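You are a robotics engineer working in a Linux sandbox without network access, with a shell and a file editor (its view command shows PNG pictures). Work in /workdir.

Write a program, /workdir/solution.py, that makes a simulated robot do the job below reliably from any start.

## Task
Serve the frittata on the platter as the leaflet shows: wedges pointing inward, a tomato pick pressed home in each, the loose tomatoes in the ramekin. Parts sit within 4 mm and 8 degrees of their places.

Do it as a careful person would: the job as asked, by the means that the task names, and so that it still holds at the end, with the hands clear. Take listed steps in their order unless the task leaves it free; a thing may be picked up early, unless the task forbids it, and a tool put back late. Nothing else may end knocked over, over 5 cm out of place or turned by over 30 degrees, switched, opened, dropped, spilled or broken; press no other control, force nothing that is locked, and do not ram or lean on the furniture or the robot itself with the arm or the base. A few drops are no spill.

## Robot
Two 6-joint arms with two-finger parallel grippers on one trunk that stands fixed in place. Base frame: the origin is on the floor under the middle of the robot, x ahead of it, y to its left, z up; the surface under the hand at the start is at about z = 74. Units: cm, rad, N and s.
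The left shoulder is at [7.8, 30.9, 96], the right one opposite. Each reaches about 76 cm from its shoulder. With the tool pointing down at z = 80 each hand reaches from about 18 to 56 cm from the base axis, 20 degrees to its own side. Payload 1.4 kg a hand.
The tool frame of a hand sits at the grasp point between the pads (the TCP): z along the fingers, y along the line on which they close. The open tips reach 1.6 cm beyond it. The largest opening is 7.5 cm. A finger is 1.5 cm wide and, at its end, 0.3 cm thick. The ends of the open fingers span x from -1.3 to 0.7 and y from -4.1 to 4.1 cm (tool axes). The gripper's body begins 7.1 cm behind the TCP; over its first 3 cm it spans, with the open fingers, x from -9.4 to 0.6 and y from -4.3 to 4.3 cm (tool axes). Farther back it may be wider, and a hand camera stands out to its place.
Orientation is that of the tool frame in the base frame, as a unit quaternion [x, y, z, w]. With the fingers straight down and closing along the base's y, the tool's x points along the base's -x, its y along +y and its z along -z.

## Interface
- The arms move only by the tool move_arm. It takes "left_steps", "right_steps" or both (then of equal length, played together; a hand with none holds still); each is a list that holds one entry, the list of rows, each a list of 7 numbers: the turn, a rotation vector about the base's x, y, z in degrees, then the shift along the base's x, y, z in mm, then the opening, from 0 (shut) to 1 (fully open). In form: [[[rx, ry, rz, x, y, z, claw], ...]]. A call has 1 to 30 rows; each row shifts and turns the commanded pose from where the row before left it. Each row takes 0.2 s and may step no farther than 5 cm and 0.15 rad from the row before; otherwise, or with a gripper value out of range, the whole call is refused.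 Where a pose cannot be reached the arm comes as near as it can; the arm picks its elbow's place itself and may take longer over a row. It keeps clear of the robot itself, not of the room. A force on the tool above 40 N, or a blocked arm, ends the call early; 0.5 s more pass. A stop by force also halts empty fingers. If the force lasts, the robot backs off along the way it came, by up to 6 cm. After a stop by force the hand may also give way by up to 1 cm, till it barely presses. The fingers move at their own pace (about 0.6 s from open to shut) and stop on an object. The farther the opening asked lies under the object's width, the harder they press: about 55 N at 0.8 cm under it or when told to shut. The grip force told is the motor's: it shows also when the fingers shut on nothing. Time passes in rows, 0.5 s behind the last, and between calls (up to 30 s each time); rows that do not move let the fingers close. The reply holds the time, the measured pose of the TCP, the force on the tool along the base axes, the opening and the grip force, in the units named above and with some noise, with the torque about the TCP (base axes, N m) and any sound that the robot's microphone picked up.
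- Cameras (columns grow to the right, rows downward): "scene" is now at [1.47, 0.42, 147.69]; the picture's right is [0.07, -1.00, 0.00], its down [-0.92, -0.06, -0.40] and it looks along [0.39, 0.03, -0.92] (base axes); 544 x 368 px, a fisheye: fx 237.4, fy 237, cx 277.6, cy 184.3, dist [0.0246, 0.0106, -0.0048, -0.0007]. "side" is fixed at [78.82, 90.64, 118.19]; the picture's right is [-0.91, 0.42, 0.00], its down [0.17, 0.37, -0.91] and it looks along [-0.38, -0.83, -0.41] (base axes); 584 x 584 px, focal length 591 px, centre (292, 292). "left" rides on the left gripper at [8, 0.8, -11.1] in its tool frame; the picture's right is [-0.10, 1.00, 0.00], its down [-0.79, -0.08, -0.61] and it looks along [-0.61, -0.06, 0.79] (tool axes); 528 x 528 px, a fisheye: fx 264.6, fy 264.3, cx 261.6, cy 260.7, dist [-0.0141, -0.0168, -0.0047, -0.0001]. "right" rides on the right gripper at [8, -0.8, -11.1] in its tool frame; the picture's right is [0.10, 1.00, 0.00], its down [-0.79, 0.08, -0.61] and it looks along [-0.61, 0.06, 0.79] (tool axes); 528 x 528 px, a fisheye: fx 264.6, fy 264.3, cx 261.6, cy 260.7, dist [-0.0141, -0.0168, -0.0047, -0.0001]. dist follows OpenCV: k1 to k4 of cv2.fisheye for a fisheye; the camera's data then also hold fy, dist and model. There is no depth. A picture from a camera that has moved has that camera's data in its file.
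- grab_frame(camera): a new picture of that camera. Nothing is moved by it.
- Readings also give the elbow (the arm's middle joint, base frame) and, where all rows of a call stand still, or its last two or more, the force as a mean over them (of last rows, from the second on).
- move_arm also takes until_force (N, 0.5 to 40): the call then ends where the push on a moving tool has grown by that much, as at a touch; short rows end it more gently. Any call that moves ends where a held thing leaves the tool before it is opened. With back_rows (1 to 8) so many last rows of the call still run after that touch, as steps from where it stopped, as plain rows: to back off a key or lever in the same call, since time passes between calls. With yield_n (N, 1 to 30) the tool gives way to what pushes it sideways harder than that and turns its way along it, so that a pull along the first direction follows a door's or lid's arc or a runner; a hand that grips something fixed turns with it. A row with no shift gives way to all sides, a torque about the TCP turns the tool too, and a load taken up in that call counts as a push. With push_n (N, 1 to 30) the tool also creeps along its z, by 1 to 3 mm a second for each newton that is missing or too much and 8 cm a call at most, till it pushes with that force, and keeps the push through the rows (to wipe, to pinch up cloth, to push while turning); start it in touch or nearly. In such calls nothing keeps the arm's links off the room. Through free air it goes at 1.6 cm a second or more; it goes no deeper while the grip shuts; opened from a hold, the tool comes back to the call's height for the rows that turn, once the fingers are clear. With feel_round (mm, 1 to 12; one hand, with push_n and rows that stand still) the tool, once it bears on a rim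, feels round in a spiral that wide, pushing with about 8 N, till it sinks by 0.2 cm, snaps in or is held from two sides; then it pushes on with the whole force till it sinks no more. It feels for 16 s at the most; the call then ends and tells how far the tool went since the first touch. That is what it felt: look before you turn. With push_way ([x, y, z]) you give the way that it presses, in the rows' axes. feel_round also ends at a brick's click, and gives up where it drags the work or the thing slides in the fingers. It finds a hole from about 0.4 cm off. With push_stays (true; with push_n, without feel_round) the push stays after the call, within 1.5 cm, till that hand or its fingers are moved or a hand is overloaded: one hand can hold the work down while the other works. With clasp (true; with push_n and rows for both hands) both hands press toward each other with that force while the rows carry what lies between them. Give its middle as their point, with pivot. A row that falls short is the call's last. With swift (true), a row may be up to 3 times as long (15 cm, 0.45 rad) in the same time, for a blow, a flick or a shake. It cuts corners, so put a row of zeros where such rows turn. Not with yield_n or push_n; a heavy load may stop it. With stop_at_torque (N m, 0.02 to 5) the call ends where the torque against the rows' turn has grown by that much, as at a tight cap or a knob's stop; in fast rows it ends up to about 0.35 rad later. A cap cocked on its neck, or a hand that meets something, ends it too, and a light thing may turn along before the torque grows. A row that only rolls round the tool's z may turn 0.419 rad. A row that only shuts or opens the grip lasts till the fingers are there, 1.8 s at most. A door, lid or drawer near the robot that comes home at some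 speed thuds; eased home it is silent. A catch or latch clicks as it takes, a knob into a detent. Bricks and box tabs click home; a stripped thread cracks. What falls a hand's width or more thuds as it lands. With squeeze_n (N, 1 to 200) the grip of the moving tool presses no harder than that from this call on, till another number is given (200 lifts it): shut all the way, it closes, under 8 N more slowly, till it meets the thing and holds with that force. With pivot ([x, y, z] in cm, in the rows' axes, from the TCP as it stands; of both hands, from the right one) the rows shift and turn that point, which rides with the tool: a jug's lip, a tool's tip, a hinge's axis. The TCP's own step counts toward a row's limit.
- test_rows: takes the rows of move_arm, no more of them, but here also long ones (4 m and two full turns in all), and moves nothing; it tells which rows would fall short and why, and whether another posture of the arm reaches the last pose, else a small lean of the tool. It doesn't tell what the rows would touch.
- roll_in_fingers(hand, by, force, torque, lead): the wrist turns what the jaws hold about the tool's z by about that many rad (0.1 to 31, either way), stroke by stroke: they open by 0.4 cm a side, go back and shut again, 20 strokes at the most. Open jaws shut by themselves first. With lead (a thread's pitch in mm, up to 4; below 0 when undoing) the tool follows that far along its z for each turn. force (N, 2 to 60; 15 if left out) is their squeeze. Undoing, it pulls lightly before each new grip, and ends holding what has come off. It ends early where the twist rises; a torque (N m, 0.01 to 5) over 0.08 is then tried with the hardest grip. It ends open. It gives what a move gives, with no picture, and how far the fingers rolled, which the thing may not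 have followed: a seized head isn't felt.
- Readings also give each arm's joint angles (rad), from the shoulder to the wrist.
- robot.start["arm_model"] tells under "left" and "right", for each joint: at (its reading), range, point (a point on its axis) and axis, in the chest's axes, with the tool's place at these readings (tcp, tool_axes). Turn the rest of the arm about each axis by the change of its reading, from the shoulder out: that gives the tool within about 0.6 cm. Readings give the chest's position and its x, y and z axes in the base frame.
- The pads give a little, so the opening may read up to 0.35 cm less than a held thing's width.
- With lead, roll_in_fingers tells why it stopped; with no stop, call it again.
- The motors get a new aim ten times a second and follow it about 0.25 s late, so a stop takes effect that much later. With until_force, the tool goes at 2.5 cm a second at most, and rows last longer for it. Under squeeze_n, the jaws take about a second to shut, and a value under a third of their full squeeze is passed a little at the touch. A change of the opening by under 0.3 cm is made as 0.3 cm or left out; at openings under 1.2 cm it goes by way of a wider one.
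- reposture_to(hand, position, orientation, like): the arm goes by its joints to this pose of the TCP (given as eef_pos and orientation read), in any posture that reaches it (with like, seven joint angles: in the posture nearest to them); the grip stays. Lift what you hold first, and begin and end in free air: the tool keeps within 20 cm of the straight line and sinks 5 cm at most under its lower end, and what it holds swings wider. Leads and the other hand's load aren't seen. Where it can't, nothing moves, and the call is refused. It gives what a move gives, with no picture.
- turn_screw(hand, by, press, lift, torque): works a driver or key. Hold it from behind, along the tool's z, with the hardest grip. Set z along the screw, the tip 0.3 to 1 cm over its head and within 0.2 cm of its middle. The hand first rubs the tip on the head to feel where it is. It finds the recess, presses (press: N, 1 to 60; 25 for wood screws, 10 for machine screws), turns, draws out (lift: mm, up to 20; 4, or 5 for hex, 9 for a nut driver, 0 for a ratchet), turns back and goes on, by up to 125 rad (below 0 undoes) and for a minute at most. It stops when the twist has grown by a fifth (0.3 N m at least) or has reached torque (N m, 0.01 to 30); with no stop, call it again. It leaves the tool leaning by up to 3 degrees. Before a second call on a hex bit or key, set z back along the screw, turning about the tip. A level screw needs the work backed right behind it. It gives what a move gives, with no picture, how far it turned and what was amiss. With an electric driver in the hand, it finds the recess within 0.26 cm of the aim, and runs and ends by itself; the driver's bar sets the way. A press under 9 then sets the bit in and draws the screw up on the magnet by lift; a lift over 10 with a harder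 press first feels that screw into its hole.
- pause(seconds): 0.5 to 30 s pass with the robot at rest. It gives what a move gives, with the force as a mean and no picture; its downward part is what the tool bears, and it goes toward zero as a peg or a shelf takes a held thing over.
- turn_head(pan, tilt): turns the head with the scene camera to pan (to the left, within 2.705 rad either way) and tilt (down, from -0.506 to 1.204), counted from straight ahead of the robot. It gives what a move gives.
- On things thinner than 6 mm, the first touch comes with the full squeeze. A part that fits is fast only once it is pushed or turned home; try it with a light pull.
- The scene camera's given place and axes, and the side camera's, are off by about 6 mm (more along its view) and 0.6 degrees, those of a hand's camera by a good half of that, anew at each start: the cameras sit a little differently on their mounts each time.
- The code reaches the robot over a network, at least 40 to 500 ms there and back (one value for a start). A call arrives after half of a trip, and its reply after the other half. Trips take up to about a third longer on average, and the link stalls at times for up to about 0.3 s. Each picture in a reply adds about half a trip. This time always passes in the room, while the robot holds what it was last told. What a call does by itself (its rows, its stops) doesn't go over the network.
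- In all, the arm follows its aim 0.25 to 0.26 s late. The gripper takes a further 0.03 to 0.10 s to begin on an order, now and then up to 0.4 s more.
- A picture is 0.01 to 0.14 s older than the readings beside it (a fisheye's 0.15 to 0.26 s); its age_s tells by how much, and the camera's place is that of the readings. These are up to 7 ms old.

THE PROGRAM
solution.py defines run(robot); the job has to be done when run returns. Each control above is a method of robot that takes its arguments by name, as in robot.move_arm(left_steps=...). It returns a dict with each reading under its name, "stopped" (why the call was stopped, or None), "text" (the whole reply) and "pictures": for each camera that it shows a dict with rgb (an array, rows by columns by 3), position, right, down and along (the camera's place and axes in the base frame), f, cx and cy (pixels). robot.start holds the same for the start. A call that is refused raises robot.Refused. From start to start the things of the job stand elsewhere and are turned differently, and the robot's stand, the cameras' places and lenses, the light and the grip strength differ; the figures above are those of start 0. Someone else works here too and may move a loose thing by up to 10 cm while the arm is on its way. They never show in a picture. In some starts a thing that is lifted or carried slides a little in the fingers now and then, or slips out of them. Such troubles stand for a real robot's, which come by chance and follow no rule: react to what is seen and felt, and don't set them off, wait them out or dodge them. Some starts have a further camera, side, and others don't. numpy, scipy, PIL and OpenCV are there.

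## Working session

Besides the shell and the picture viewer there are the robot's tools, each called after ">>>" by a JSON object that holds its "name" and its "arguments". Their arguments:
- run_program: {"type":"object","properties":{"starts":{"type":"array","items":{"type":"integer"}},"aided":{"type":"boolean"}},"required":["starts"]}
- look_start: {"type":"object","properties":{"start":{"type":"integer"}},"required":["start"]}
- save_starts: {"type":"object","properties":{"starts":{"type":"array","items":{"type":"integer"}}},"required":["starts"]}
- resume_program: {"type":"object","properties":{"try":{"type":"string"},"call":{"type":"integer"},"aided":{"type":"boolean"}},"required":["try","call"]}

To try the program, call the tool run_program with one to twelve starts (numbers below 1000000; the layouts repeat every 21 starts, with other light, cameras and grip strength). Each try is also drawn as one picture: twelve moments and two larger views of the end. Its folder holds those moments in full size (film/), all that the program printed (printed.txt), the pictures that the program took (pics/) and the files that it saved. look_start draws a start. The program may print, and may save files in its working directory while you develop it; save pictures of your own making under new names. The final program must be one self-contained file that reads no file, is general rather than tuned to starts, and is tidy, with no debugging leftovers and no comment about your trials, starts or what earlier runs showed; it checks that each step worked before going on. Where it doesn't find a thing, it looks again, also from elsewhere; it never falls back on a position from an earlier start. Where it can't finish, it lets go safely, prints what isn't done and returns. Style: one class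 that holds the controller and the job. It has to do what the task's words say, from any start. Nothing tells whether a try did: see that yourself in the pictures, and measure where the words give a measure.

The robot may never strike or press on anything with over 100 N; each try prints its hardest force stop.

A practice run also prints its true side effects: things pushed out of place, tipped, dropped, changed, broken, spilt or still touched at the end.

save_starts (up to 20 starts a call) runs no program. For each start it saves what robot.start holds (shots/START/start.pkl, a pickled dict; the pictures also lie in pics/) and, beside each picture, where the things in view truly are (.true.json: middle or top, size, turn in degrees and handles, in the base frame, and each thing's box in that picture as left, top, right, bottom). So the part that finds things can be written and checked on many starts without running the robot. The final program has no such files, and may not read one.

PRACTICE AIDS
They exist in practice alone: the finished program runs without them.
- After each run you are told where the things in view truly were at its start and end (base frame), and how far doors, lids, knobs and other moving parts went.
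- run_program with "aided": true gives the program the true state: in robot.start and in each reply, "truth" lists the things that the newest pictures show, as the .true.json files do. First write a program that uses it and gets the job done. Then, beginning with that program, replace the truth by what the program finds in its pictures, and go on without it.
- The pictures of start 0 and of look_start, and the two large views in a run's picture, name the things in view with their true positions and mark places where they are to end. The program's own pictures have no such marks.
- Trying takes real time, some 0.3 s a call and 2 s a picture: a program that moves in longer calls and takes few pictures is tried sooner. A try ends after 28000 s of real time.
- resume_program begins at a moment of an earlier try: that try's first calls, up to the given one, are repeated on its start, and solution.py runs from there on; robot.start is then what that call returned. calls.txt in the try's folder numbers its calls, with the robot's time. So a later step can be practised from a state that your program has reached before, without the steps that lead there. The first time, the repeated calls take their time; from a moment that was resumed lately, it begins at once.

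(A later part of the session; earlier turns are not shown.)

```bash
cd /workdir; cat mk.sh; wc src/*; cat dev/cfg.json; cat src/a_geometry.py
```

```text
#!/bin/bash
# mk.sh [wrapper]: builds lib.py (no run) and solution.py
cd /workdir; cat src/[a-y]_*.py > dev/lib.py
if [ -n "$1" ]; then cat dev/lib.py dev/wrap_$1.py > solution.py; else cat dev/lib.py src/z_run.py > solution.py; fi
python -c "import ast;ast.parse(open('solution.py').read())"; wc -l solution.py
   420   2649  18426 src/a_geometry.py
   267   1899  14947 src/b_views.py
   291   1958  15144 src/b_wfind.py
    90    621   4929 src/c_room.py
   445   3474  25256 src/d_plan.py
   217   1425  11786 src/e_motion.py
   164    945   8730 src/f_look.py
   232   1304  12272 src/g_handle.py
   213   1007  10044 src/h_job.py
     4      3     53 src/z_run.py
  2343  15285 121587 total
{"script":"/workdir/dev/s59.py"}
"""Serves the frittata as the leaflet shows it.

The hands' cameras survey the table, and the same pictures calibrate the arms. The far side of the
platter is out of reach, so a hand draws it nearer first. The ramekin, the tomatoes, the wedges and
the picks then go onto it in the leaflet's order.
Lengths are in cm, angles in rad, forces in N; a pose is a 4 x 4 matrix in the base frame.
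"""
import itertools
import re
from collections import Counter
from types import SimpleNamespace as Record

import cv2
import numpy as np
from scipy import ndimage
from scipy.spatial import ConvexHull
from scipy.spatial.transform import Rotation

HANDS = ("left", "right")
TABLE = 74.0
UP = np.array([0.0, 0.0, 1.0])
DOWNWARD = np.diag([-1.0, 1.0, -1.0])
SECTOR = np.pi / 3
deg = np.radians


# ---------------------------------------------------------------- geometry

def norm(v):
    return np.linalg.norm(v, axis=-1)


def unit(v):
    return np.asarray(v, float) / (norm(v)[..., None] + 1e-12)


def wrap(angle, period=2 * np.pi):
    return (angle + period / 2) % period - period / 2


def heading(v):
    return np.arctan2(v[..., 1], v[..., 0])


def polar(angle):
    return np.stack([np.cos(angle), np.sin(angle), np.zeros_like(angle)], -1)


def about(axis, angle):
    """Rotation matrices about one of the coordinate axes."""
    out = np.zeros(np.shape(angle) + (3, 3))
    i, j = (axis + 1) % 3, (axis + 2) % 3
    out[..., axis, axis] = 1
    out[..., i, i] = out[..., j, j] = np.cos(angle)
    out[..., j, i] = np.sin(angle)
    out[..., i, j] = -np.sin(angle)
    return out


def turn(vector):
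    return Rotation.from_rotvec(vector).as_matrix()


def turn_between(a, b):
    """The least rotation that takes direction a to direction b."""
    return turn(unit(np.cross(a, b)) * np.arccos(np.clip(unit(a) @ unit(b), -1, 1)))


def pose(rotation, position):
    out = np.zeros(np.broadcast_shapes(np.shape(rotation)[:-2], np.shape(position)[:-1]) + (4, 4))
    out[..., :3, :3], out[..., :3, 3], out[..., 3, 3] = rotation, position, 1
    return out


def rot(frame):
    return frame[..., :3, :3]


def pos(frame):
    return frame[..., :3, 3]


def inverse(frame):
    back = np.swapaxes(rot(frame), -1, -2)
    return pose(back, -(back @ frame[..., :3, 3:])[..., 0])


def apply(frame, points):
    """Points of a frame, given in its parent; many frames take a list of points each."""
    offset = pos(frame) if np.ndim(points) == 1 or frame.ndim == 2 else pos(frame)[..., None, :]
    return np.asarray(points, float) @ np.swapaxes(rot(frame), -1, -2) + offset


def shifted(frame, by):
    return pose(rot(frame), pos(frame) + by)


def nudged(frame, twist):
    """The frame turned about its origin by twist[:3] and shifted by twist[3:]."""
    return pose(turn(twist[:3]) @ rot(frame), pos(frame) + twist[3:])


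def twist_to(a, b):
    return np.r_[Rotation.from_matrix(rot(b) @ rot(a).T).as_rotvec(), pos(b) - pos(a)]


def placed(rotation, local, point):
    """Poses with these rotations that bring their own point `local` to `point`."""
    return pose(rotation, point - (rotation @ np.asarray(local, float)[..., None])[..., 0])


def grid(*axes):
    return [a.ravel() for a in np.meshgrid(*axes, indexing="ij")]


def tool_rotation(yaw, bank, tilt):
    """Fingers down; tilt leans them away from the camera, bank lifts one finger over the other."""
    return about(2, yaw) @ about(0, bank) @ about(1, -np.asarray(tilt)) @ DOWNWARD


def backed(tool, height):
    """The tool drawn back between its fingers' faces, as steeply as can be."""
    closing = tool[..., :3, 1]
    return shifted(tool, height * unit(UP - closing * closing[..., 2:]))


def eased(count):
    t = np.arange(1, count + 1) / count
    return 1 - (1 - t) ** 2 * (1 + 2 * t)


def steady(count):
    steps = np.minimum(np.arange(1, count + 1), np.arange(count, 0, -1)).clip(0, 8)
    return np.cumsum(steps) / steps.sum()


# ---------------------------------------------------------------- arms

STIFFNESS = np.array([80.0, 80.0, 80.0, 10.0, 10.0, 10.0])
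FULL_GAP = 7.5
# How an arm departs from its readings: joint offsets, sag per N m, play, the camera's seat, the base's place.
FLAW_MEAN = np.r_[0, -5, -3, -10, 0, 0, 0, 0.85, -0.15, 6, 0, 7, -2, [0] * 14] / 1e3
FLAW_SPREAD = np.r_[8, 8, 8, 35, 30, 30, 0.1, 0.5, 0.6, 3, 8, 5, 1, [0.4] * 5, [5] * 3, [300] * 3, [3000] * 3] / 1e3
# How far a joint trails its command, in mrad: constant, friction, load, friction under load.
LAG_MEAN = np.array([[0, 8, 0, 0], [-2, 10.5, -0.4, 2.4], [-3, 11, 0, 1.5], [0, 19, 0, 3], [0, 19, 0, 0], [0, 16, 0, 0]])
LAG_SPREAD = np.array([2, 3, 0.3, 0.4] * 6)
# At rest only the turntable keeps some of its drive, which holds it to one side of its play.
REST_DRIVE = np.array([0.35, 0, 0, 0, 0, 0])
# How well the commanded pose is known after the robot has set it to the measured one, in (mm, mrad) squared.
OFFSET_DOUBT = np.diag([2.0, 2, 2, 6, 6, 6]) ** 2
# By how much a joint misses a small step, as it sticks and slips.
JITTER = np.array([1.2, 4, 5, 4, 3, 3]) / 1e3


def read_arm(start, hand):
    """The arm's dimensions and limits: a turntable, three parallel joints, a side joint and a roll."""
    model, used = start["arm_model"][hand], [0, 1, 3, 4, 5, 6]
    chest = np.round(start["chest position"], 1)
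    point, axis, at = (np.array(model[key], float)[used] for key in ("point", "axis", "at"))
    point += chest
    tool, outward = np.array(model["tool_axes"]).T, np.cross(axis[1], UP)
    sign = np.sign([axis[0, 2], 1, 1, 1, axis[4] @ outward, -axis[5] @ tool[:, 2]])
    forearm = point[3] - point[2]
    bend = at[1] + at[2] - np.arctan2(forearm @ outward, forearm[2])
    zero = np.array([0, 0, bend, -bend, np.pi / 2, 0])
    reach = np.linalg.lstsq(np.c_[axis[4], -axis[5]], point[5] - point[4], rcond=None)[0][0]
    wrist = point[4] + reach * axis[4]
    limits = (np.array(model["range"])[used] - zero[:, None]) * sign[:, None]
    arm = Record(name=hand, base=np.r_[point[0, :2], point[1, 2]], flaws=FLAW_MEAN, slack=np.zeros(6),
                 low=limits.min(1), high=limits.max(1),
                 links=[(point[1] - point[0]) @ outward, norm(point[2] - point[1]), norm(forearm), norm(wrist - point[3])],
                 tcp=(np.array(model["tcp"]) + chest - wrist) @ tool)
    # Whatever the flaws are, together they leave the fingertips within millimetres of their reading at the start.
    q = (at - zero) * sign
    lever = 100 * jacobian(arm, q)[:3]
    drift = np.hstack([lever, lever * joint_loads(arm, q), np.zeros((3, 12)), np.eye(3)])
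    arm.flaws = arm.flaw_mean = np.r_[FLAW_MEAN[:24], -drift @ FLAW_MEAN]
    arm.flaw_hold = np.diag(FLAW_SPREAD ** -2) + drift.T @ drift / 0.3 ** 2
    return arm


def skeleton(arm, q):
    """Shoulder, elbow, end of the forearm, wrist and the tool's pose."""
    outward, pitch = polar(q[..., 0]), np.cumsum(q[..., 1:4], -1)
    joints = [arm.base + arm.flaws[24:] + arm.links[0] * outward]
    for i in range(3):
        along = np.sin(pitch[..., i, None]) * outward + np.cos(pitch[..., i, None]) * UP
        joints.append(joints[-1] + arm.links[i + 1] * along)
    rotation = (about(2, q[..., 0]) @ about(1, pitch[..., 2] - np.pi) @ about(0, q[..., 4])
                @ about(2, q[..., 5]) @ DOWNWARD)
    return (*joints, pose(rotation, joints[-1] + rotation @ arm.tcp))


def tool_pose(arm, q):
    return skeleton(arm, q)[-1]


def joint_angles(arm, tool):
    wrist = pos(tool) - rot(tool) @ arm.tcp - arm.base - arm.flaws[24:]
    yaw = heading(wrist)
    m = about(2, -yaw) @ rot(tool) @ DOWNWARD
    pitch = np.arctan2(m[..., 0, 2], m[..., 2, 2]) + np.pi
    offset, upper, fore, link = arm.links
    x = norm(wrist[..., :2]) - offset - link * np.sin(pitch)
    z = wrist[..., 2] - link * np.cos(pitch)
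    elbow = np.arccos(np.clip((x * x + z * z - upper ** 2 - fore ** 2) / (2 * upper * fore), -1, 1))
    shoulder = np.arctan2(x, z) - np.arctan2(fore * np.sin(elbow), upper + fore * np.cos(elbow))
    return np.stack([yaw, shoulder, elbow, pitch - shoulder - elbow, -np.arcsin(np.clip(m[..., 1, 2], -1, 1)),
                     np.arctan2(m[..., 1, 0], m[..., 1, 1])], -1)


def read_angles(arm, tool):
    """The joint angles that belong to a pose as the robot reports it."""
    return joint_angles(arm, shifted(tool, arm.flaws[24:]))


def joint_room(arm, q):
    """How far the joints are from their stops and the elbow from being stretched; below 0 is too near."""
    return np.minimum(np.minimum(q - arm.low, arm.high - q).min(-1) - 0.09, q[..., 2] - 0.28)


def joint_loads(arm, q):
    """The torque of gravity on each joint, in N m."""
    shoulder, elbow, end, wrist, tool = skeleton(arm, q)
    centres = np.array([(shoulder + elbow) / 2, (elbow + end) / 2, (end + wrist) / 2, wrist + rot(tool) @ [0.3, 0, 5.5]])
    weights = np.outer([1.3, 1.0, 0.45, 0.9], -0.0981 * UP)
    across = polar(q[0] + np.pi / 2)
    side = about(2, q[0]) @ about(1, q[1:4].sum() - np.pi)[:, 0]
    hinges = [(shoulder, across, 0), (elbow, across, 1), (end, across, 2), (wrist, side, 3), (wrist, -tool[:3, 2], 3)]
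    return np.array([0] + [np.cross(centres[i:] - at, weights[i:]).sum(0) @ axis for at, axis, i in hinges])


def joint_flaws(flaws, loads, way):
    """True joint angles less their readings."""
    return flaws[:6] + flaws[6:12] * loads + flaws[12:18] * way


def jacobian(arm, q, point=(0, 0, 0)):
    """Per joint: the shift of a point of the tool in m, then the tool's turn in its own axes."""
    here, there = tool_pose(arm, q), tool_pose(arm, q + 1e-4 * np.eye(6))
    shift = (apply(there, point) - apply(here, point)) / 100
    return np.hstack([shift, Rotation.from_matrix(rot(here).T @ rot(there)).as_rotvec()]).T * 1e4


def trim(arm, q, goal, point):
    """A small step toward a pose, judged at a point of the tool, by only those joints that are worth their jitter."""
    tool, weights = tool_pose(arm, q), np.array([1, 1, 0.5, 3, 3, 3])
    lack = weights * np.r_[apply(goal, point) - apply(tool, point), twist_to(tool, goal)[:3] @ rot(tool)]
    levers = (weights * [100, 100, 100, 1, 1, 1])[:, None] * jacobian(arm, q, point)
    choices = np.array(list(itertools.product((0, 1), repeat=6)))
    steps = np.linalg.pinv(levers * choices[:, None]) @ lack
    return steps[np.argmin(norm(lack - steps @ levers.T) ** 2 + choices @ (norm(levers.T) * JITTER) ** 2 + norm(steps) ** 2)]


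def lag_terms(arm, q, way):
    """What the trailing of the joints is linear in: their friction, and an offset of the commanded pose."""
    loads, terms = joint_loads(arm, q), np.zeros((6, 30))
    for j in range(6):
        terms[j, 4 * j:4 * j + 4] = 1, way[j], loads[j], way[j] * abs(loads[j])
    jac = jacobian(arm, q)
    terms[:, 24:] = np.linalg.solve(jac.T @ jac + 1e-4 * np.eye(6), jac.T)
    return terms


def command_for(arm, reading, drive):
    """The command under which the joints stand at a reading, driven by these shares of their friction."""
    return reading + lag_terms(arm, reading, drive) @ arm.lag / 1e3


# ---------------------------------------------------------------- shapes

def ring(radius, z, count=32):
    return radius * polar(np.arange(count) * 2 * np.pi / count) + z * UP


def convex(points, tint=None, radius=None, hollow=False):
    """A convex part; one with a tint is looked for in pictures, one with a radius is a ball."""
    points = np.asarray(points, float)
    middle = points.mean(0)
    return Record(points=points, tint=tint, radius=radius, hollow=hollow, middle=middle, size=norm(points - middle).max(),
                  planes=np.unique(ConvexHull(points).equations.round(4), axis=0))


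def ball(radius, tint=None, at=0.0):
    rings = [ring(radius * np.cos(a), radius * np.sin(a), 10) for a in deg([-75, -45, -15, 15, 45, 75])]
    return convex(at + np.vstack(rings), tint, radius)


def prism(corners, bottom, top, tint=None):
    return convex([[x, y, z] for z in (bottom, top) for x, y in corners], tint)


def dish(low_radius, bottom, high_radius, top, tint, count):
    return convex(np.vstack([ring(low_radius, bottom, count), ring(high_radius, top, count)]), tint, hollow=True)


def slab(length, width, height, corner, tint):
    arcs = [(np.sign(np.cos(a)) * (length / 2 - corner) + corner * np.cos(a), np.sign(np.sin(a)) * (width / 2 - corner) + corner * np.sin(a))
            for a in deg(np.add.outer([0, 90, 180, 270], [1, 30, 60, 89]).ravel())]
    return prism(arcs, 0, height, tint)


def pick_parts(at):
    """A tomato, the green slice under it, the stick and its knob."""
    return [ball(1.17, "red", at), convex(at + np.vstack([ring(1.33, -1.82), ring(1.33, -1.28)]), "green"),
            convex(at + np.vstack([ring(0.14, 3.3, 6), ring(0.14, -2.9, 6), PICK_TIP])), ball(0.35, None, at + 3.37 * UP)]


RIM = 14.71
FLOOR = 0.8
WEDGE_PLACE = 9.08
# Half of a wedge's outline, at mid height and at its faces; the edges between are rounded off.
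WEDGE_OUTLINE = np.array([[(-4.32, 0.05), (-4.18, 0.235), (3.85, 2.485), (4.02, 2.39), (4.27, 1.2), (4.36, 0)],
                          [(-4.23, 0.01), (-4.13, 0.15), (3.8, 2.4), (3.94, 2.34), (4.18, 1.2), (4.27, 0)]])
HOLE = np.array([1.35, 0.0, 1.3])
HEEL = np.array([4.2, 0.0, -1.3])
PICK_TIP = np.array([0.0, 0.0, -3.85])
PICK_SEAT = HOLE + 1.85 * UP
SHAPES = {
    "platter": [dish(13.85, 0.2, RIM, 1.63, "white", 120), dish(3.72, FLOOR, 3.72, 1.3, None, 32)],
    "board": [slab(23.6, 22.6, 1.2, 2.0, "brown")],
    "holder": [slab(8.8, 15.0, 2.5, 0.6, "brown")],
    "tray": [slab(4.8, 21.8, 0.6, 1.6, "white")],
    "ramekin": [dish(3.5, 0.07, 4.3, 3.34, "blue", 48)],
    "tomato": [ball(1.17, "red")],
    "wedge": [convex([(x, side * y, z) for i, z in ((1, -1.24), (0, -1.15), (0, 1.18), (1, 1.27))
                      for x, y in WEDGE_OUTLINE[i] for side in (1, -1)], "egg")],
    "pick": pick_parts(0.0),
}
PIERCED_WEDGE = SHAPES["wedge"] + pick_parts(PICK_SEAT)
# Hollow things as lines in their section (radius, height, radius, height, half thickness).
SECTIONS = {"platter": [(0, 0.4, 13.5, 0.4, 0.35), (13.8, 0.3, 14.35, 1.2, 0.38), (3.88, 0.4, 3.88, 1.0, 0.2)],
            "ramekin": [(0, 0.2, 3.2, 0.2, 0.2), (3.2, 0.2, 4.1, 3.2, 0.2)]}

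# A finger from its tip backward: z, front edge, back edge, thickness.
FINGER = np.array([[1.6, 0.55, 0.0, 0.3], [0.9, 0.62, -0.7, 0.38], [0.0, 0.7, -1.7, 0.5], [-0.8, 0.75, -2.55, 0.7],
                   [-2.0, 0.8, -3.9, 1.25], [-3.5, 0.9, -5.5, 1.95], [-5.0, 1.0, -8.5, 2.6], [-6.5, 1.0, -9.0, 2.6]])
PAD = np.array([0.05, 0.0, 1.0])
FINGERTIP = np.array([0.2, 0.0, 1.3])
FINGER_PARTS = [(side, convex([[x, side * y, z] for z, front, back, thick in rows for x in (front, back) for y in (0, thick)]))
                for side in (1, -1) for rows in (FINGER[:4], FINGER[3:6], FINGER[5:] * [1, 1, 0.6, 1])]
FINGER_EDGES = np.array([[np.interp(-z, -FINGER[:, 0], FINGER[:, i]), 0, z] for i in (1, 2) for z in np.arange(1.6, -2.5, -0.1)])
PALM_PARTS = [prism([(-9.4, -4.5), (-9.4, 4.5), (0.9, 4.5), (0.9, -4.5)], -10, -6.5), prism(ring(3.2, 0, 12)[:, :2] - [4.4, 0], -20, -8)]


def hand_spheres():
    """The hand as rows of x, y, z, radius, and the side to which each one moves as the fingers open."""
    rows = []
    for z in np.r_[1.6:-1:-0.5, -1.5:-7:-1.0]:
        front, back, thick = (np.interp(-z, -FINGER[:, 0], FINGER[:, i]) for i in (1, 2, 3))
        for x in np.linspace(back, front, 2 + int((front - back) / (0.8 if z > -1 else 1.5))):
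            rows += [(x, side * y, z, 0 if z > -1 else 0.15, side) for side in (1, -1) for y in (0, thick)]
    rows += [(x, y, z, 1.2, 0) for x, y, z in zip(*grid(np.linspace(-8.4, -0.2, 6), np.linspace(-3.5, 3.5, 5), [-7.4, -9.3]))]
    rows += [(-4.4, 0, z, 3.6, 0) for z in (-11.5, -14, -16.5)] + [(x, 0, -12, 1.2, 0) for x in (0, 2, 4, 6)]
    return np.array(rows + [(8.9, y, -12, 1.7, 0) for y in (-0.8, 0.8)])


HAND = hand_spheres()


def hand_points(tool, gap, spheres=HAND):
    return apply(tool, spheres[:, :3] + np.multiply.outer(np.multiply.outer(gap, spheres[:, 4] / 2), [0, 1, 0]))


def true_angles(arm, reading=None, way=None):
    reading, way = (arm.reading, arm.way) if reading is None else (reading, way)
    return reading + joint_flaws(arm.flaws, joint_loads(arm, reading), way) + arm.slack


def true_pose(arm):
    return tool_pose(arm, true_angles(arm))


def hand_parts(tool, gap):
    fingers = [(part, tool @ pose(np.eye(3), [0, side * gap / 2, 0])) for side, part in FINGER_PARTS]
    return fingers + [(part, tool) for part in PALM_PARTS]


def link_spheres(arm, q):
    """Centres and radii of spheres that fill the arm's links."""
    shoulder, elbow, end, wrist, _ = skeleton(arm, q)
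    spans = [(shoulder, elbow, (0.4, 0.6, 0.8, 1.0), 5.0), (elbow, end, (0.2, 0.4, 0.6, 0.8), 4.8), (end, wrist, (0, 0.6), 4.2)]
    return (np.stack([a + t * (b - a) for a, b, steps, _ in spans for t in steps], -2),
            np.array([radius for _, _, steps, radius in spans for _ in steps]))


def arm_spheres(arm, q):
    """A coarse hull of a whole arm, to keep the two arms apart."""
    links, radii = link_spheres(arm, q)
    hand = [[-4.4, 0, -14], [-4.2, 0, -7], [-1, 0, -1], [7, 0, -12]]
    return np.concatenate([links, apply(tool_pose(arm, q), hand)], -2), np.r_[radii, 5, 7.5, 5, 4]


def distance_to(thing, points):
    """Signed distance from points to a thing, good up to a few cm."""
    local = apply(inverse(thing.pose), points)
    if thing.kind in SECTIONS:
        flat, out = np.c_[norm(local[:, :2]), local[:, 2]], []
        for r0, z0, r1, z1, thick in SECTIONS[thing.kind]:
            offset, span = flat - [r0, z0], np.array([r1 - r0, z1 - z0])
            out.append(norm(offset - np.outer(np.clip(offset @ span / (span @ span), 0, 1), span)) - thick)
        if thing.kind == "platter":
            aside = flat[:, 0] * np.sin(wrap(heading(local), SECTOR))
            out.append(norm(np.c_[aside, flat[:, 0] - np.clip(flat[:, 0], 4, 14), np.maximum(flat[:, 1] - 0.95, 0)]) - 0.25)
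        return np.min(out, 0)
    return np.min([norm(local - part.middle) - part.radius if part.radius
                   else (local @ part.planes[:, :3].T + part.planes[:, 3]).max(1) for part in thing.parts], 0)


def parts_of(things):
    return [(part, thing.pose) for thing in things for part in thing.parts]


def corners(thing):
    return np.vstack([part.points for part in thing.parts])


def pierced(thing):
    return len(thing.parts) == len(PIERCED_WEDGE)
```

```bash
cd /workdir; cat src/b_views.py
```

```text
# ---------------------------------------------------------------- pictures

# A pixel is described by how yellow, how red and how bright it is; a tint is a direction in that space.
TINTS = {"red": (0, 1, 0), "egg": (1, -1.5, 0), "green": (0.4, -1, 0), "blue": (-1, 0, -0.2), "white": (-1, 0, 0),
         "brown": (0, 4, -0.1)}
# By how much a tint must exceed the table's to count at all, and to count in full.
RAMPS = {"red": (0.3, 0.6), "egg": (0.08, 0.25), "green": (0.04, 0.14), "blue": (0.5, 0.65), "white": (0.06, 0.18),
         "brown": (0.05, 0.3)}
LENS_CIRCLE = 272
JOINT_SLACK = 0.0025
EDGE_DOUBT = 0.8


def camera_pose(picture):
    axes = np.array([picture[key] for key in ("right", "down", "along")]).T
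    return pose(Rotation.from_matrix(axes).as_matrix(), picture["position"])


def make_view(picture, arm, other):
    """A picture of a hand's camera, with its colours, its place and how far the robot lets it see."""
    red, green, blue = cv2.split(np.log(cv2.GaussianBlur(picture["rgb"].astype(np.float32), (0, 0), 0.7) + 4))
    view = Record(arm=arm, rgb=picture["rgb"], colour=cv2.merge([(red + green) / 2 - blue, red - green, (red + green + blue) / 3]),
                  focal=np.array([picture["f"], picture["fy"]]), centre=np.array([picture["cx"], picture["cy"]]),
                  dist=picture["dist"], reading=read_angles(arm, camera_pose(picture) @ inverse(arm.seat)),
                  way=arm.way, slack=np.zeros(6))
    view.loads = joint_loads(arm, view.reading)
    view.tool, view.eye = mounted(view, arm.flaws)
    height, width = view.rgb.shape[:2]
    pixels = np.stack(np.meshgrid(np.arange(1, width, 2.0), np.arange(1, height, 2.0)), -1)
    rays = rays_of(view, pixels.reshape(-1, 2))
    depth = np.where(norm(pixels - view.centre).ravel() < LENS_CIRCLE, np.inf, 0)
    for part, frame in hand_parts(view.tool, arm.gap) + hand_parts(true_pose(other), other.gap):
        depth = np.minimum(depth, entry(part, frame, pos(view.eye), rays, 0.2))
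    mount = apply(true_pose(other), [[2, 0, -12], [8, 0, -12]]), (3, 3)
    for spheres in (link_spheres(arm, view.reading), link_spheres(other, true_angles(other)), mount):
        for centre, radius in zip(*spheres):
            depth = np.minimum(depth, ball_entry(centre - pos(view.eye), radius + 0.5, rays))
    view.depth = np.pad(depth.reshape(pixels.shape[:2])[2:-2, 2:-2], 2).astype(np.float32)
    return view


def mounted(view, flaws):
    """The poses of the tool and of the camera, had the arm these flaws."""
    tool = tool_pose(view.arm, view.reading + joint_flaws(flaws, view.loads, view.way) + view.slack)
    tool = shifted(tool, flaws[24:] - view.arm.flaws[24:])
    return tool, tool @ view.arm.seat @ pose(turn(flaws[18:21]), flaws[21:24])


def remount(views):
    """Forgets what a fit has told of the hands' own places in these views."""
    for view in views:
        view.slack = np.zeros(6)
        view.tool, view.eye = mounted(view, view.arm.flaws)


def lens(view, angle):
    return 1 + np.polyval([*view.dist[::-1], 0], angle ** 2)


def project(view, points):
    local = (points - pos(view.eye)) @ rot(view.eye)
    aside = norm(local[..., :2]) + 1e-9
    angle = np.arctan2(aside, local[..., 2])
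    return local[..., :2] * (angle * lens(view, np.minimum(angle, 1.2)) / aside)[..., None] * view.focal + view.centre


def rays_of(view, pixels):
    flat = (pixels - view.centre) / view.focal
    angle = bent = norm(flat)
    for _ in range(4):
        angle = bent / lens(view, np.minimum(angle, 1.2))
    return np.c_[unit(flat) * np.sin(angle)[:, None], np.cos(angle)] @ rot(view.eye).T


def sample(image, pixels, mode=cv2.INTER_LINEAR):
    """The image's values at any array of pixels."""
    count = pixels.size // 2
    rows = np.resize((pixels - 0.5).astype(np.float32), (count // 512 + 1, 512, 2))
    values = cv2.remap(image, rows, None, mode, borderMode=cv2.BORDER_REPLICATE)
    return values.reshape(-1, *image.shape[2:])[:count].reshape(pixels.shape[:-1] + image.shape[2:]).astype(np.float32)


def ball_entry(centre, radius, rays):
    along = rays @ centre
    inside = radius ** 2 - centre @ centre + along ** 2
    return np.where((inside > 0) & (along > 0), along - np.sqrt(np.abs(inside)), np.inf)


def entry(part, frame, eye, rays, pad=0.0):
    """How far rays from the eye go until they enter the part."""
    eye, rays = apply(inverse(frame), eye), rays @ rot(frame)
    if part.radius:
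        return ball_entry(part.middle - eye, part.radius + pad, rays)
    out = np.full(len(rays), np.inf)
    aside = part.middle - eye
    near = norm(np.cross(rays, aside)) < part.size + pad + 0.5
    slope = rays[near] @ part.planes[:, :3].T + 1e-9
    cut = -(part.planes[:, :3] @ eye + part.planes[:, 3] - pad) / slope
    first, last = np.where(slope < 0, cut, 0).max(1, initial=0), np.where(slope > 0, cut, np.inf).min(1, initial=np.inf)
    through_opening = part.hollow & (np.abs(eye[2] + first * rays[near, 2] - part.points[:, 2].max() - pad) < 0.01)
    out[near] = np.where(first < last, np.where(through_opening, last, first), np.inf)
    return out


def in_sight(view, points, blockers=(), pad=0.03):
    """The pixels of points, and which of the points neither the robot nor a blocking part hides."""
    pixels, away = project(view, points), points - pos(view.eye)
    seen = sample(view.depth, pixels / 2, cv2.INTER_NEAREST) > norm(away)
    for part, frame in blockers:
        if seen.any():
            seen[seen] = entry(part, frame, pos(view.eye), unit(away[seen]), pad) > norm(away[seen])
    return pixels, seen


def outline(part, eye):
    """Points on the part's silhouette as seen from the eye, with their tangents."""
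    count = int(np.clip(14 * part.size + 20, 36, 130))
    ahead = unit(part.middle - eye)
    right = unit(np.cross(ahead, [0.3, 0.5, 0.8]))
    down = np.cross(ahead, right)
    if part.radius:
        sine, circle = min(part.radius / norm(part.middle - eye), 1), ring(1, 0, count)[:, :2]
        return (part.middle + part.radius * (np.sqrt(1 - sine ** 2) * circle @ [right, down] - sine * ahead),
                circle @ [down, -right])
    away = part.points - eye
    flat = away @ np.c_[right, down] / np.maximum(away @ ahead, 0.01)[:, None]
    hull = part.points[cv2.convexHull(flat.astype(np.float32), returnPoints=False)[:, 0]]
    sides = np.roll(hull, -1, 0) - hull
    ends = np.r_[0, np.cumsum(norm(unit(hull + sides - eye) - unit(hull - eye)))]
    spots = (np.arange(count) + 0.5) / count * ends[-1]
    k = np.searchsorted(ends, spots) - 1
    return hull[k] + sides[k] * ((spots - ends[k]) / np.diff(ends)[k])[:, None], unit(sides[k])


def peaks(responses, steps):
    """Where each row has its maximum, between samples, and how high that is."""
    i, rows = np.clip(responses.argmax(1), 1, len(steps) - 2), np.arange(len(responses))
    before, top, after = responses[rows, i - 1], responses[rows, i], responses[rows, i + 1]
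    return steps[i] + np.clip((before - after) / np.minimum(2 * (before - 2 * top + after), -1e-9), -1, 1) * (steps[1] - steps[0]), top


def shade(view, tint, pixels):
    """How strongly pixels show a tint, with no heed to shades that lie far beyond its range."""
    low, high = RAMPS[tint]
    return np.clip((sample(view.colour, pixels) - view.arm.table) @ TINTS[tint], 2 * low - high, 2 * high - low)


def find_edges(view, tint, pixels, normals, width):
    """Along each normal: the offset at which the tint ends, and how sharply it does."""
    steps = np.arange(-2.5 * width - 2, 2.5 * width + 2.01, 0.5)
    lines = pixels[:, None] + steps[:, None] * normals[:, None]
    lines = lines + np.array([-1, 0, 1])[:, None, None, None] * (normals[:, None, ::-1] * [1, -1])
    shades, rgb = shade(view, tint, lines).mean(0), sample(view.rgb, lines).mean(0)
    drop = np.pad(shades[:, :-6] - shades[:, 6:], ((0, 0), (3, 3)))
    rough, strength = peaks(drop * np.exp(-0.5 * (steps / (1.5 * width)) ** 2), steps)
    change = np.pad(norm(rgb[:, :-4] - rgb[:, 4:]), ((0, 0), (2, 2)))
    return peaks(change * np.exp(-0.5 * ((steps - rough[:, None]) / 1.5) ** 2), steps)[0], strength


def best_shift(view, pieces, reach):
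    """The shift in the picture, within reach, that lays the pieces of an outline best on the edges of their tints."""
    shifts = np.stack(grid(*[np.arange(-reach, reach + 1, 2.0)] * 2), -1)
    drop = np.hstack([shade(view, tint, pixels + shifts[:, None] - 3 * normals) - shade(view, tint, pixels + shifts[:, None] + 3 * normals)
                      for _, pixels, normals, tint in pieces])
    return shifts[np.argmax(np.clip(drop, -0.3, 0.3).mean(1) - 0.03 * (norm(shifts) / reach) ** 2)]


def trace(view, thing, width, others=(), reach=0):
    """The visible outline of a thing: its own points, where the picture shows them, the normals, the contrast."""
    eye, own = apply(inverse(thing.pose), pos(view.eye)), [part for part in thing.parts if part.tint]
    pieces = []
    for part in own:
        points, tangents = outline(part, eye)
        spot = unit(apply(thing.pose, part.middle) - pos(view.eye))
        blockers = [(other, thing.pose) for other in own if other is not part]
        for other, frame in others:
            away = apply(frame, other.middle) - pos(view.eye)
            if norm(np.cross(away, spot)) < other.size + part.size * norm(away) / norm(part.middle - eye) + 0.5:
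                blockers.append((other, frame))
        pixels, seen = in_sight(view, apply(thing.pose, points), blockers, 0.025 * width)
        for other, frame in blockers:
            # No edge shows against a background of the same tint.
            if other.tint == part.tint and not part.hollow:
                seen &= np.isinf(entry(other, frame, pos(view.eye), unit(apply(thing.pose, points) - pos(view.eye)), 0.025 * width))
        normals = unit(project(view, apply(thing.pose, points + 0.02 * tangents)) - pixels)[:, ::-1] * [1, -1]
        normals *= np.sign((normals * (pixels - project(view, apply(thing.pose, part.middle)))).sum(1))[:, None]
        if seen.any():
            pieces.append((points[seen], pixels[seen], normals[seen], part.tint))
    if sum(len(piece[0]) for piece in pieces) < 10:
        return None
    points, pixels, normals = (np.concatenate([piece[i] for piece in pieces]) for i in range(3))
    shift = best_shift(view, pieces, reach) if reach else 0
    offsets, strength = np.hstack([find_edges(view, tint, at + shift, out, width) for _, at, out, tint in pieces])
    return Record(view=view, thing=thing, points=points, pixels=pixels + shift + offsets[:, None] * normals,
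                  normals=normals, strength=strength)


def misses(sighting):
    """By how many pixels the outline misses the edges, and how that changes as its points move."""
    points = apply(sighting.thing.pose, sighting.points)
    errors = ((project(sighting.view, points + np.vstack([[0, 0, 0], 1e-3 * np.eye(3)])[:, None]) - sighting.pixels) * sighting.normals).sum(-1)
    return errors[0], points, (errors[1:] - errors[0]).T * 1e3


def on_edge(sighting):
    errors, _, slopes = misses(sighting)
    return (np.abs(errors) < 0.9 + 0.04 * norm(slopes)) & (sighting.strength > 0.08)


def adjust(views, things, widths, others=(), reach=0, arms=()):
    """Fits the poses of things to their outlines in the views; given arms, it fits their flaws as well.

    Each thing is held to thing.anchor with thing.hold, a weight matrix on its twist. It gets thing.due,
    the number of its outline's points in sight, thing.shown, those that lie on an edge, their share, thing.match,
    and thing.sides, the number of views that bear it out.
    """
    spans = [slice(6 * i, 6 * i + 6) for i in range(len(things))]
    first = 6 * len(things)
    flaw_spans = {arm.name: np.arange(27) + first + 27 * i for i, arm in enumerate(arms)}
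    slack_spans = [np.arange(6) + first + 27 * len(arms) + 6 * i for i in range(len(views) if arms else 0)]
    size = first + 27 * len(arms) + 6 * len(slack_spans)
    for width in widths:
        sightings = [(i, j, trace(view, thing, width, parts_of([t for t in [*things, *others] if t is not thing]), reach))
                     for i, view in enumerate(views) for j, thing in enumerate(things)]
        sightings = [entry for entry in sightings if entry[2]]
        for loose in (8, 3, 1.5, 1, 1) if reach else (2, 1, 1):
            normal, pull = 1e-6 * np.eye(size), np.zeros(size)
            for thing, span in zip(things, spans):
                normal[span, span] += thing.hold
                pull[span] -= thing.hold @ twist_to(thing.anchor, thing.pose)
            for arm in arms:
                span = flaw_spans[arm.name]
                normal[np.ix_(span, span)] += arm.flaw_hold
                pull[span] -= arm.flaw_hold @ (arm.flaws - arm.flaw_mean)
            levers = []
            for view, span in zip(views, slack_spans):
                normal[span, span] += JOINT_SLACK ** -2
                pull[span] -= view.slack / JOINT_SLACK ** 2
                lever = np.array([twist_to(view.eye, mounted(view, view.arm.flaws + step)[1]) for step in 1e-5 * np.eye(27)]).T * 1e5
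                levers.append(np.hstack([lever, lever[:, :6]]))
            for i, j, sighting in sightings:
                errors, points, slopes = misses(sighting)
                terms, index = np.hstack([np.cross(points - pos(things[j].pose), slopes), slopes]), np.r_[spans[j]]
                if arms:
                    terms = np.hstack([terms, -np.hstack([np.cross(points - pos(views[i].eye), slopes), slopes]) @ levers[i]])
                    index = np.r_[index, flaw_spans[views[i].arm.name], slack_spans[i]]
                weights = np.clip(sighting.strength / 0.15, 0, 1) / (1 + (errors / (0.6 * width * loose)) ** 2) / width ** 2
                # A whole outline may be found a little too wide or too narrow, which tells nothing of its distance.
                weights = np.diag(weights) - np.outer(weights, weights) / (weights.sum() + EDGE_DOUBT ** -2)
                normal[np.ix_(index, index)] += terms.T @ weights @ terms
                pull[index] -= terms.T @ weights @ errors
            step = np.linalg.solve(normal, pull)
            for thing, span in zip(things, spans):
                thing.pose = nudged(thing.pose, step[span])
            for arm in arms:
                arm.flaws = arm.flaws + step[flaw_spans[arm.name]]
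            for view, span in zip(views, slack_spans):
                view.slack = view.slack + step[span]
                view.tool, view.eye = mounted(view, view.arm.flaws)
        reach = 0
    for thing in things:
        hits = [on_edge(sighting) for _, _, sighting in sightings if sighting.thing is thing]
        thing.shown, thing.due = sum(hit.sum() for hit in hits), sum(len(hit) for hit in hits)
        thing.match, thing.sides = thing.shown / max(thing.due, 1), sum(hit.sum() > 9 and hit.mean() > 0.5 for hit in hits)
    return sightings
```

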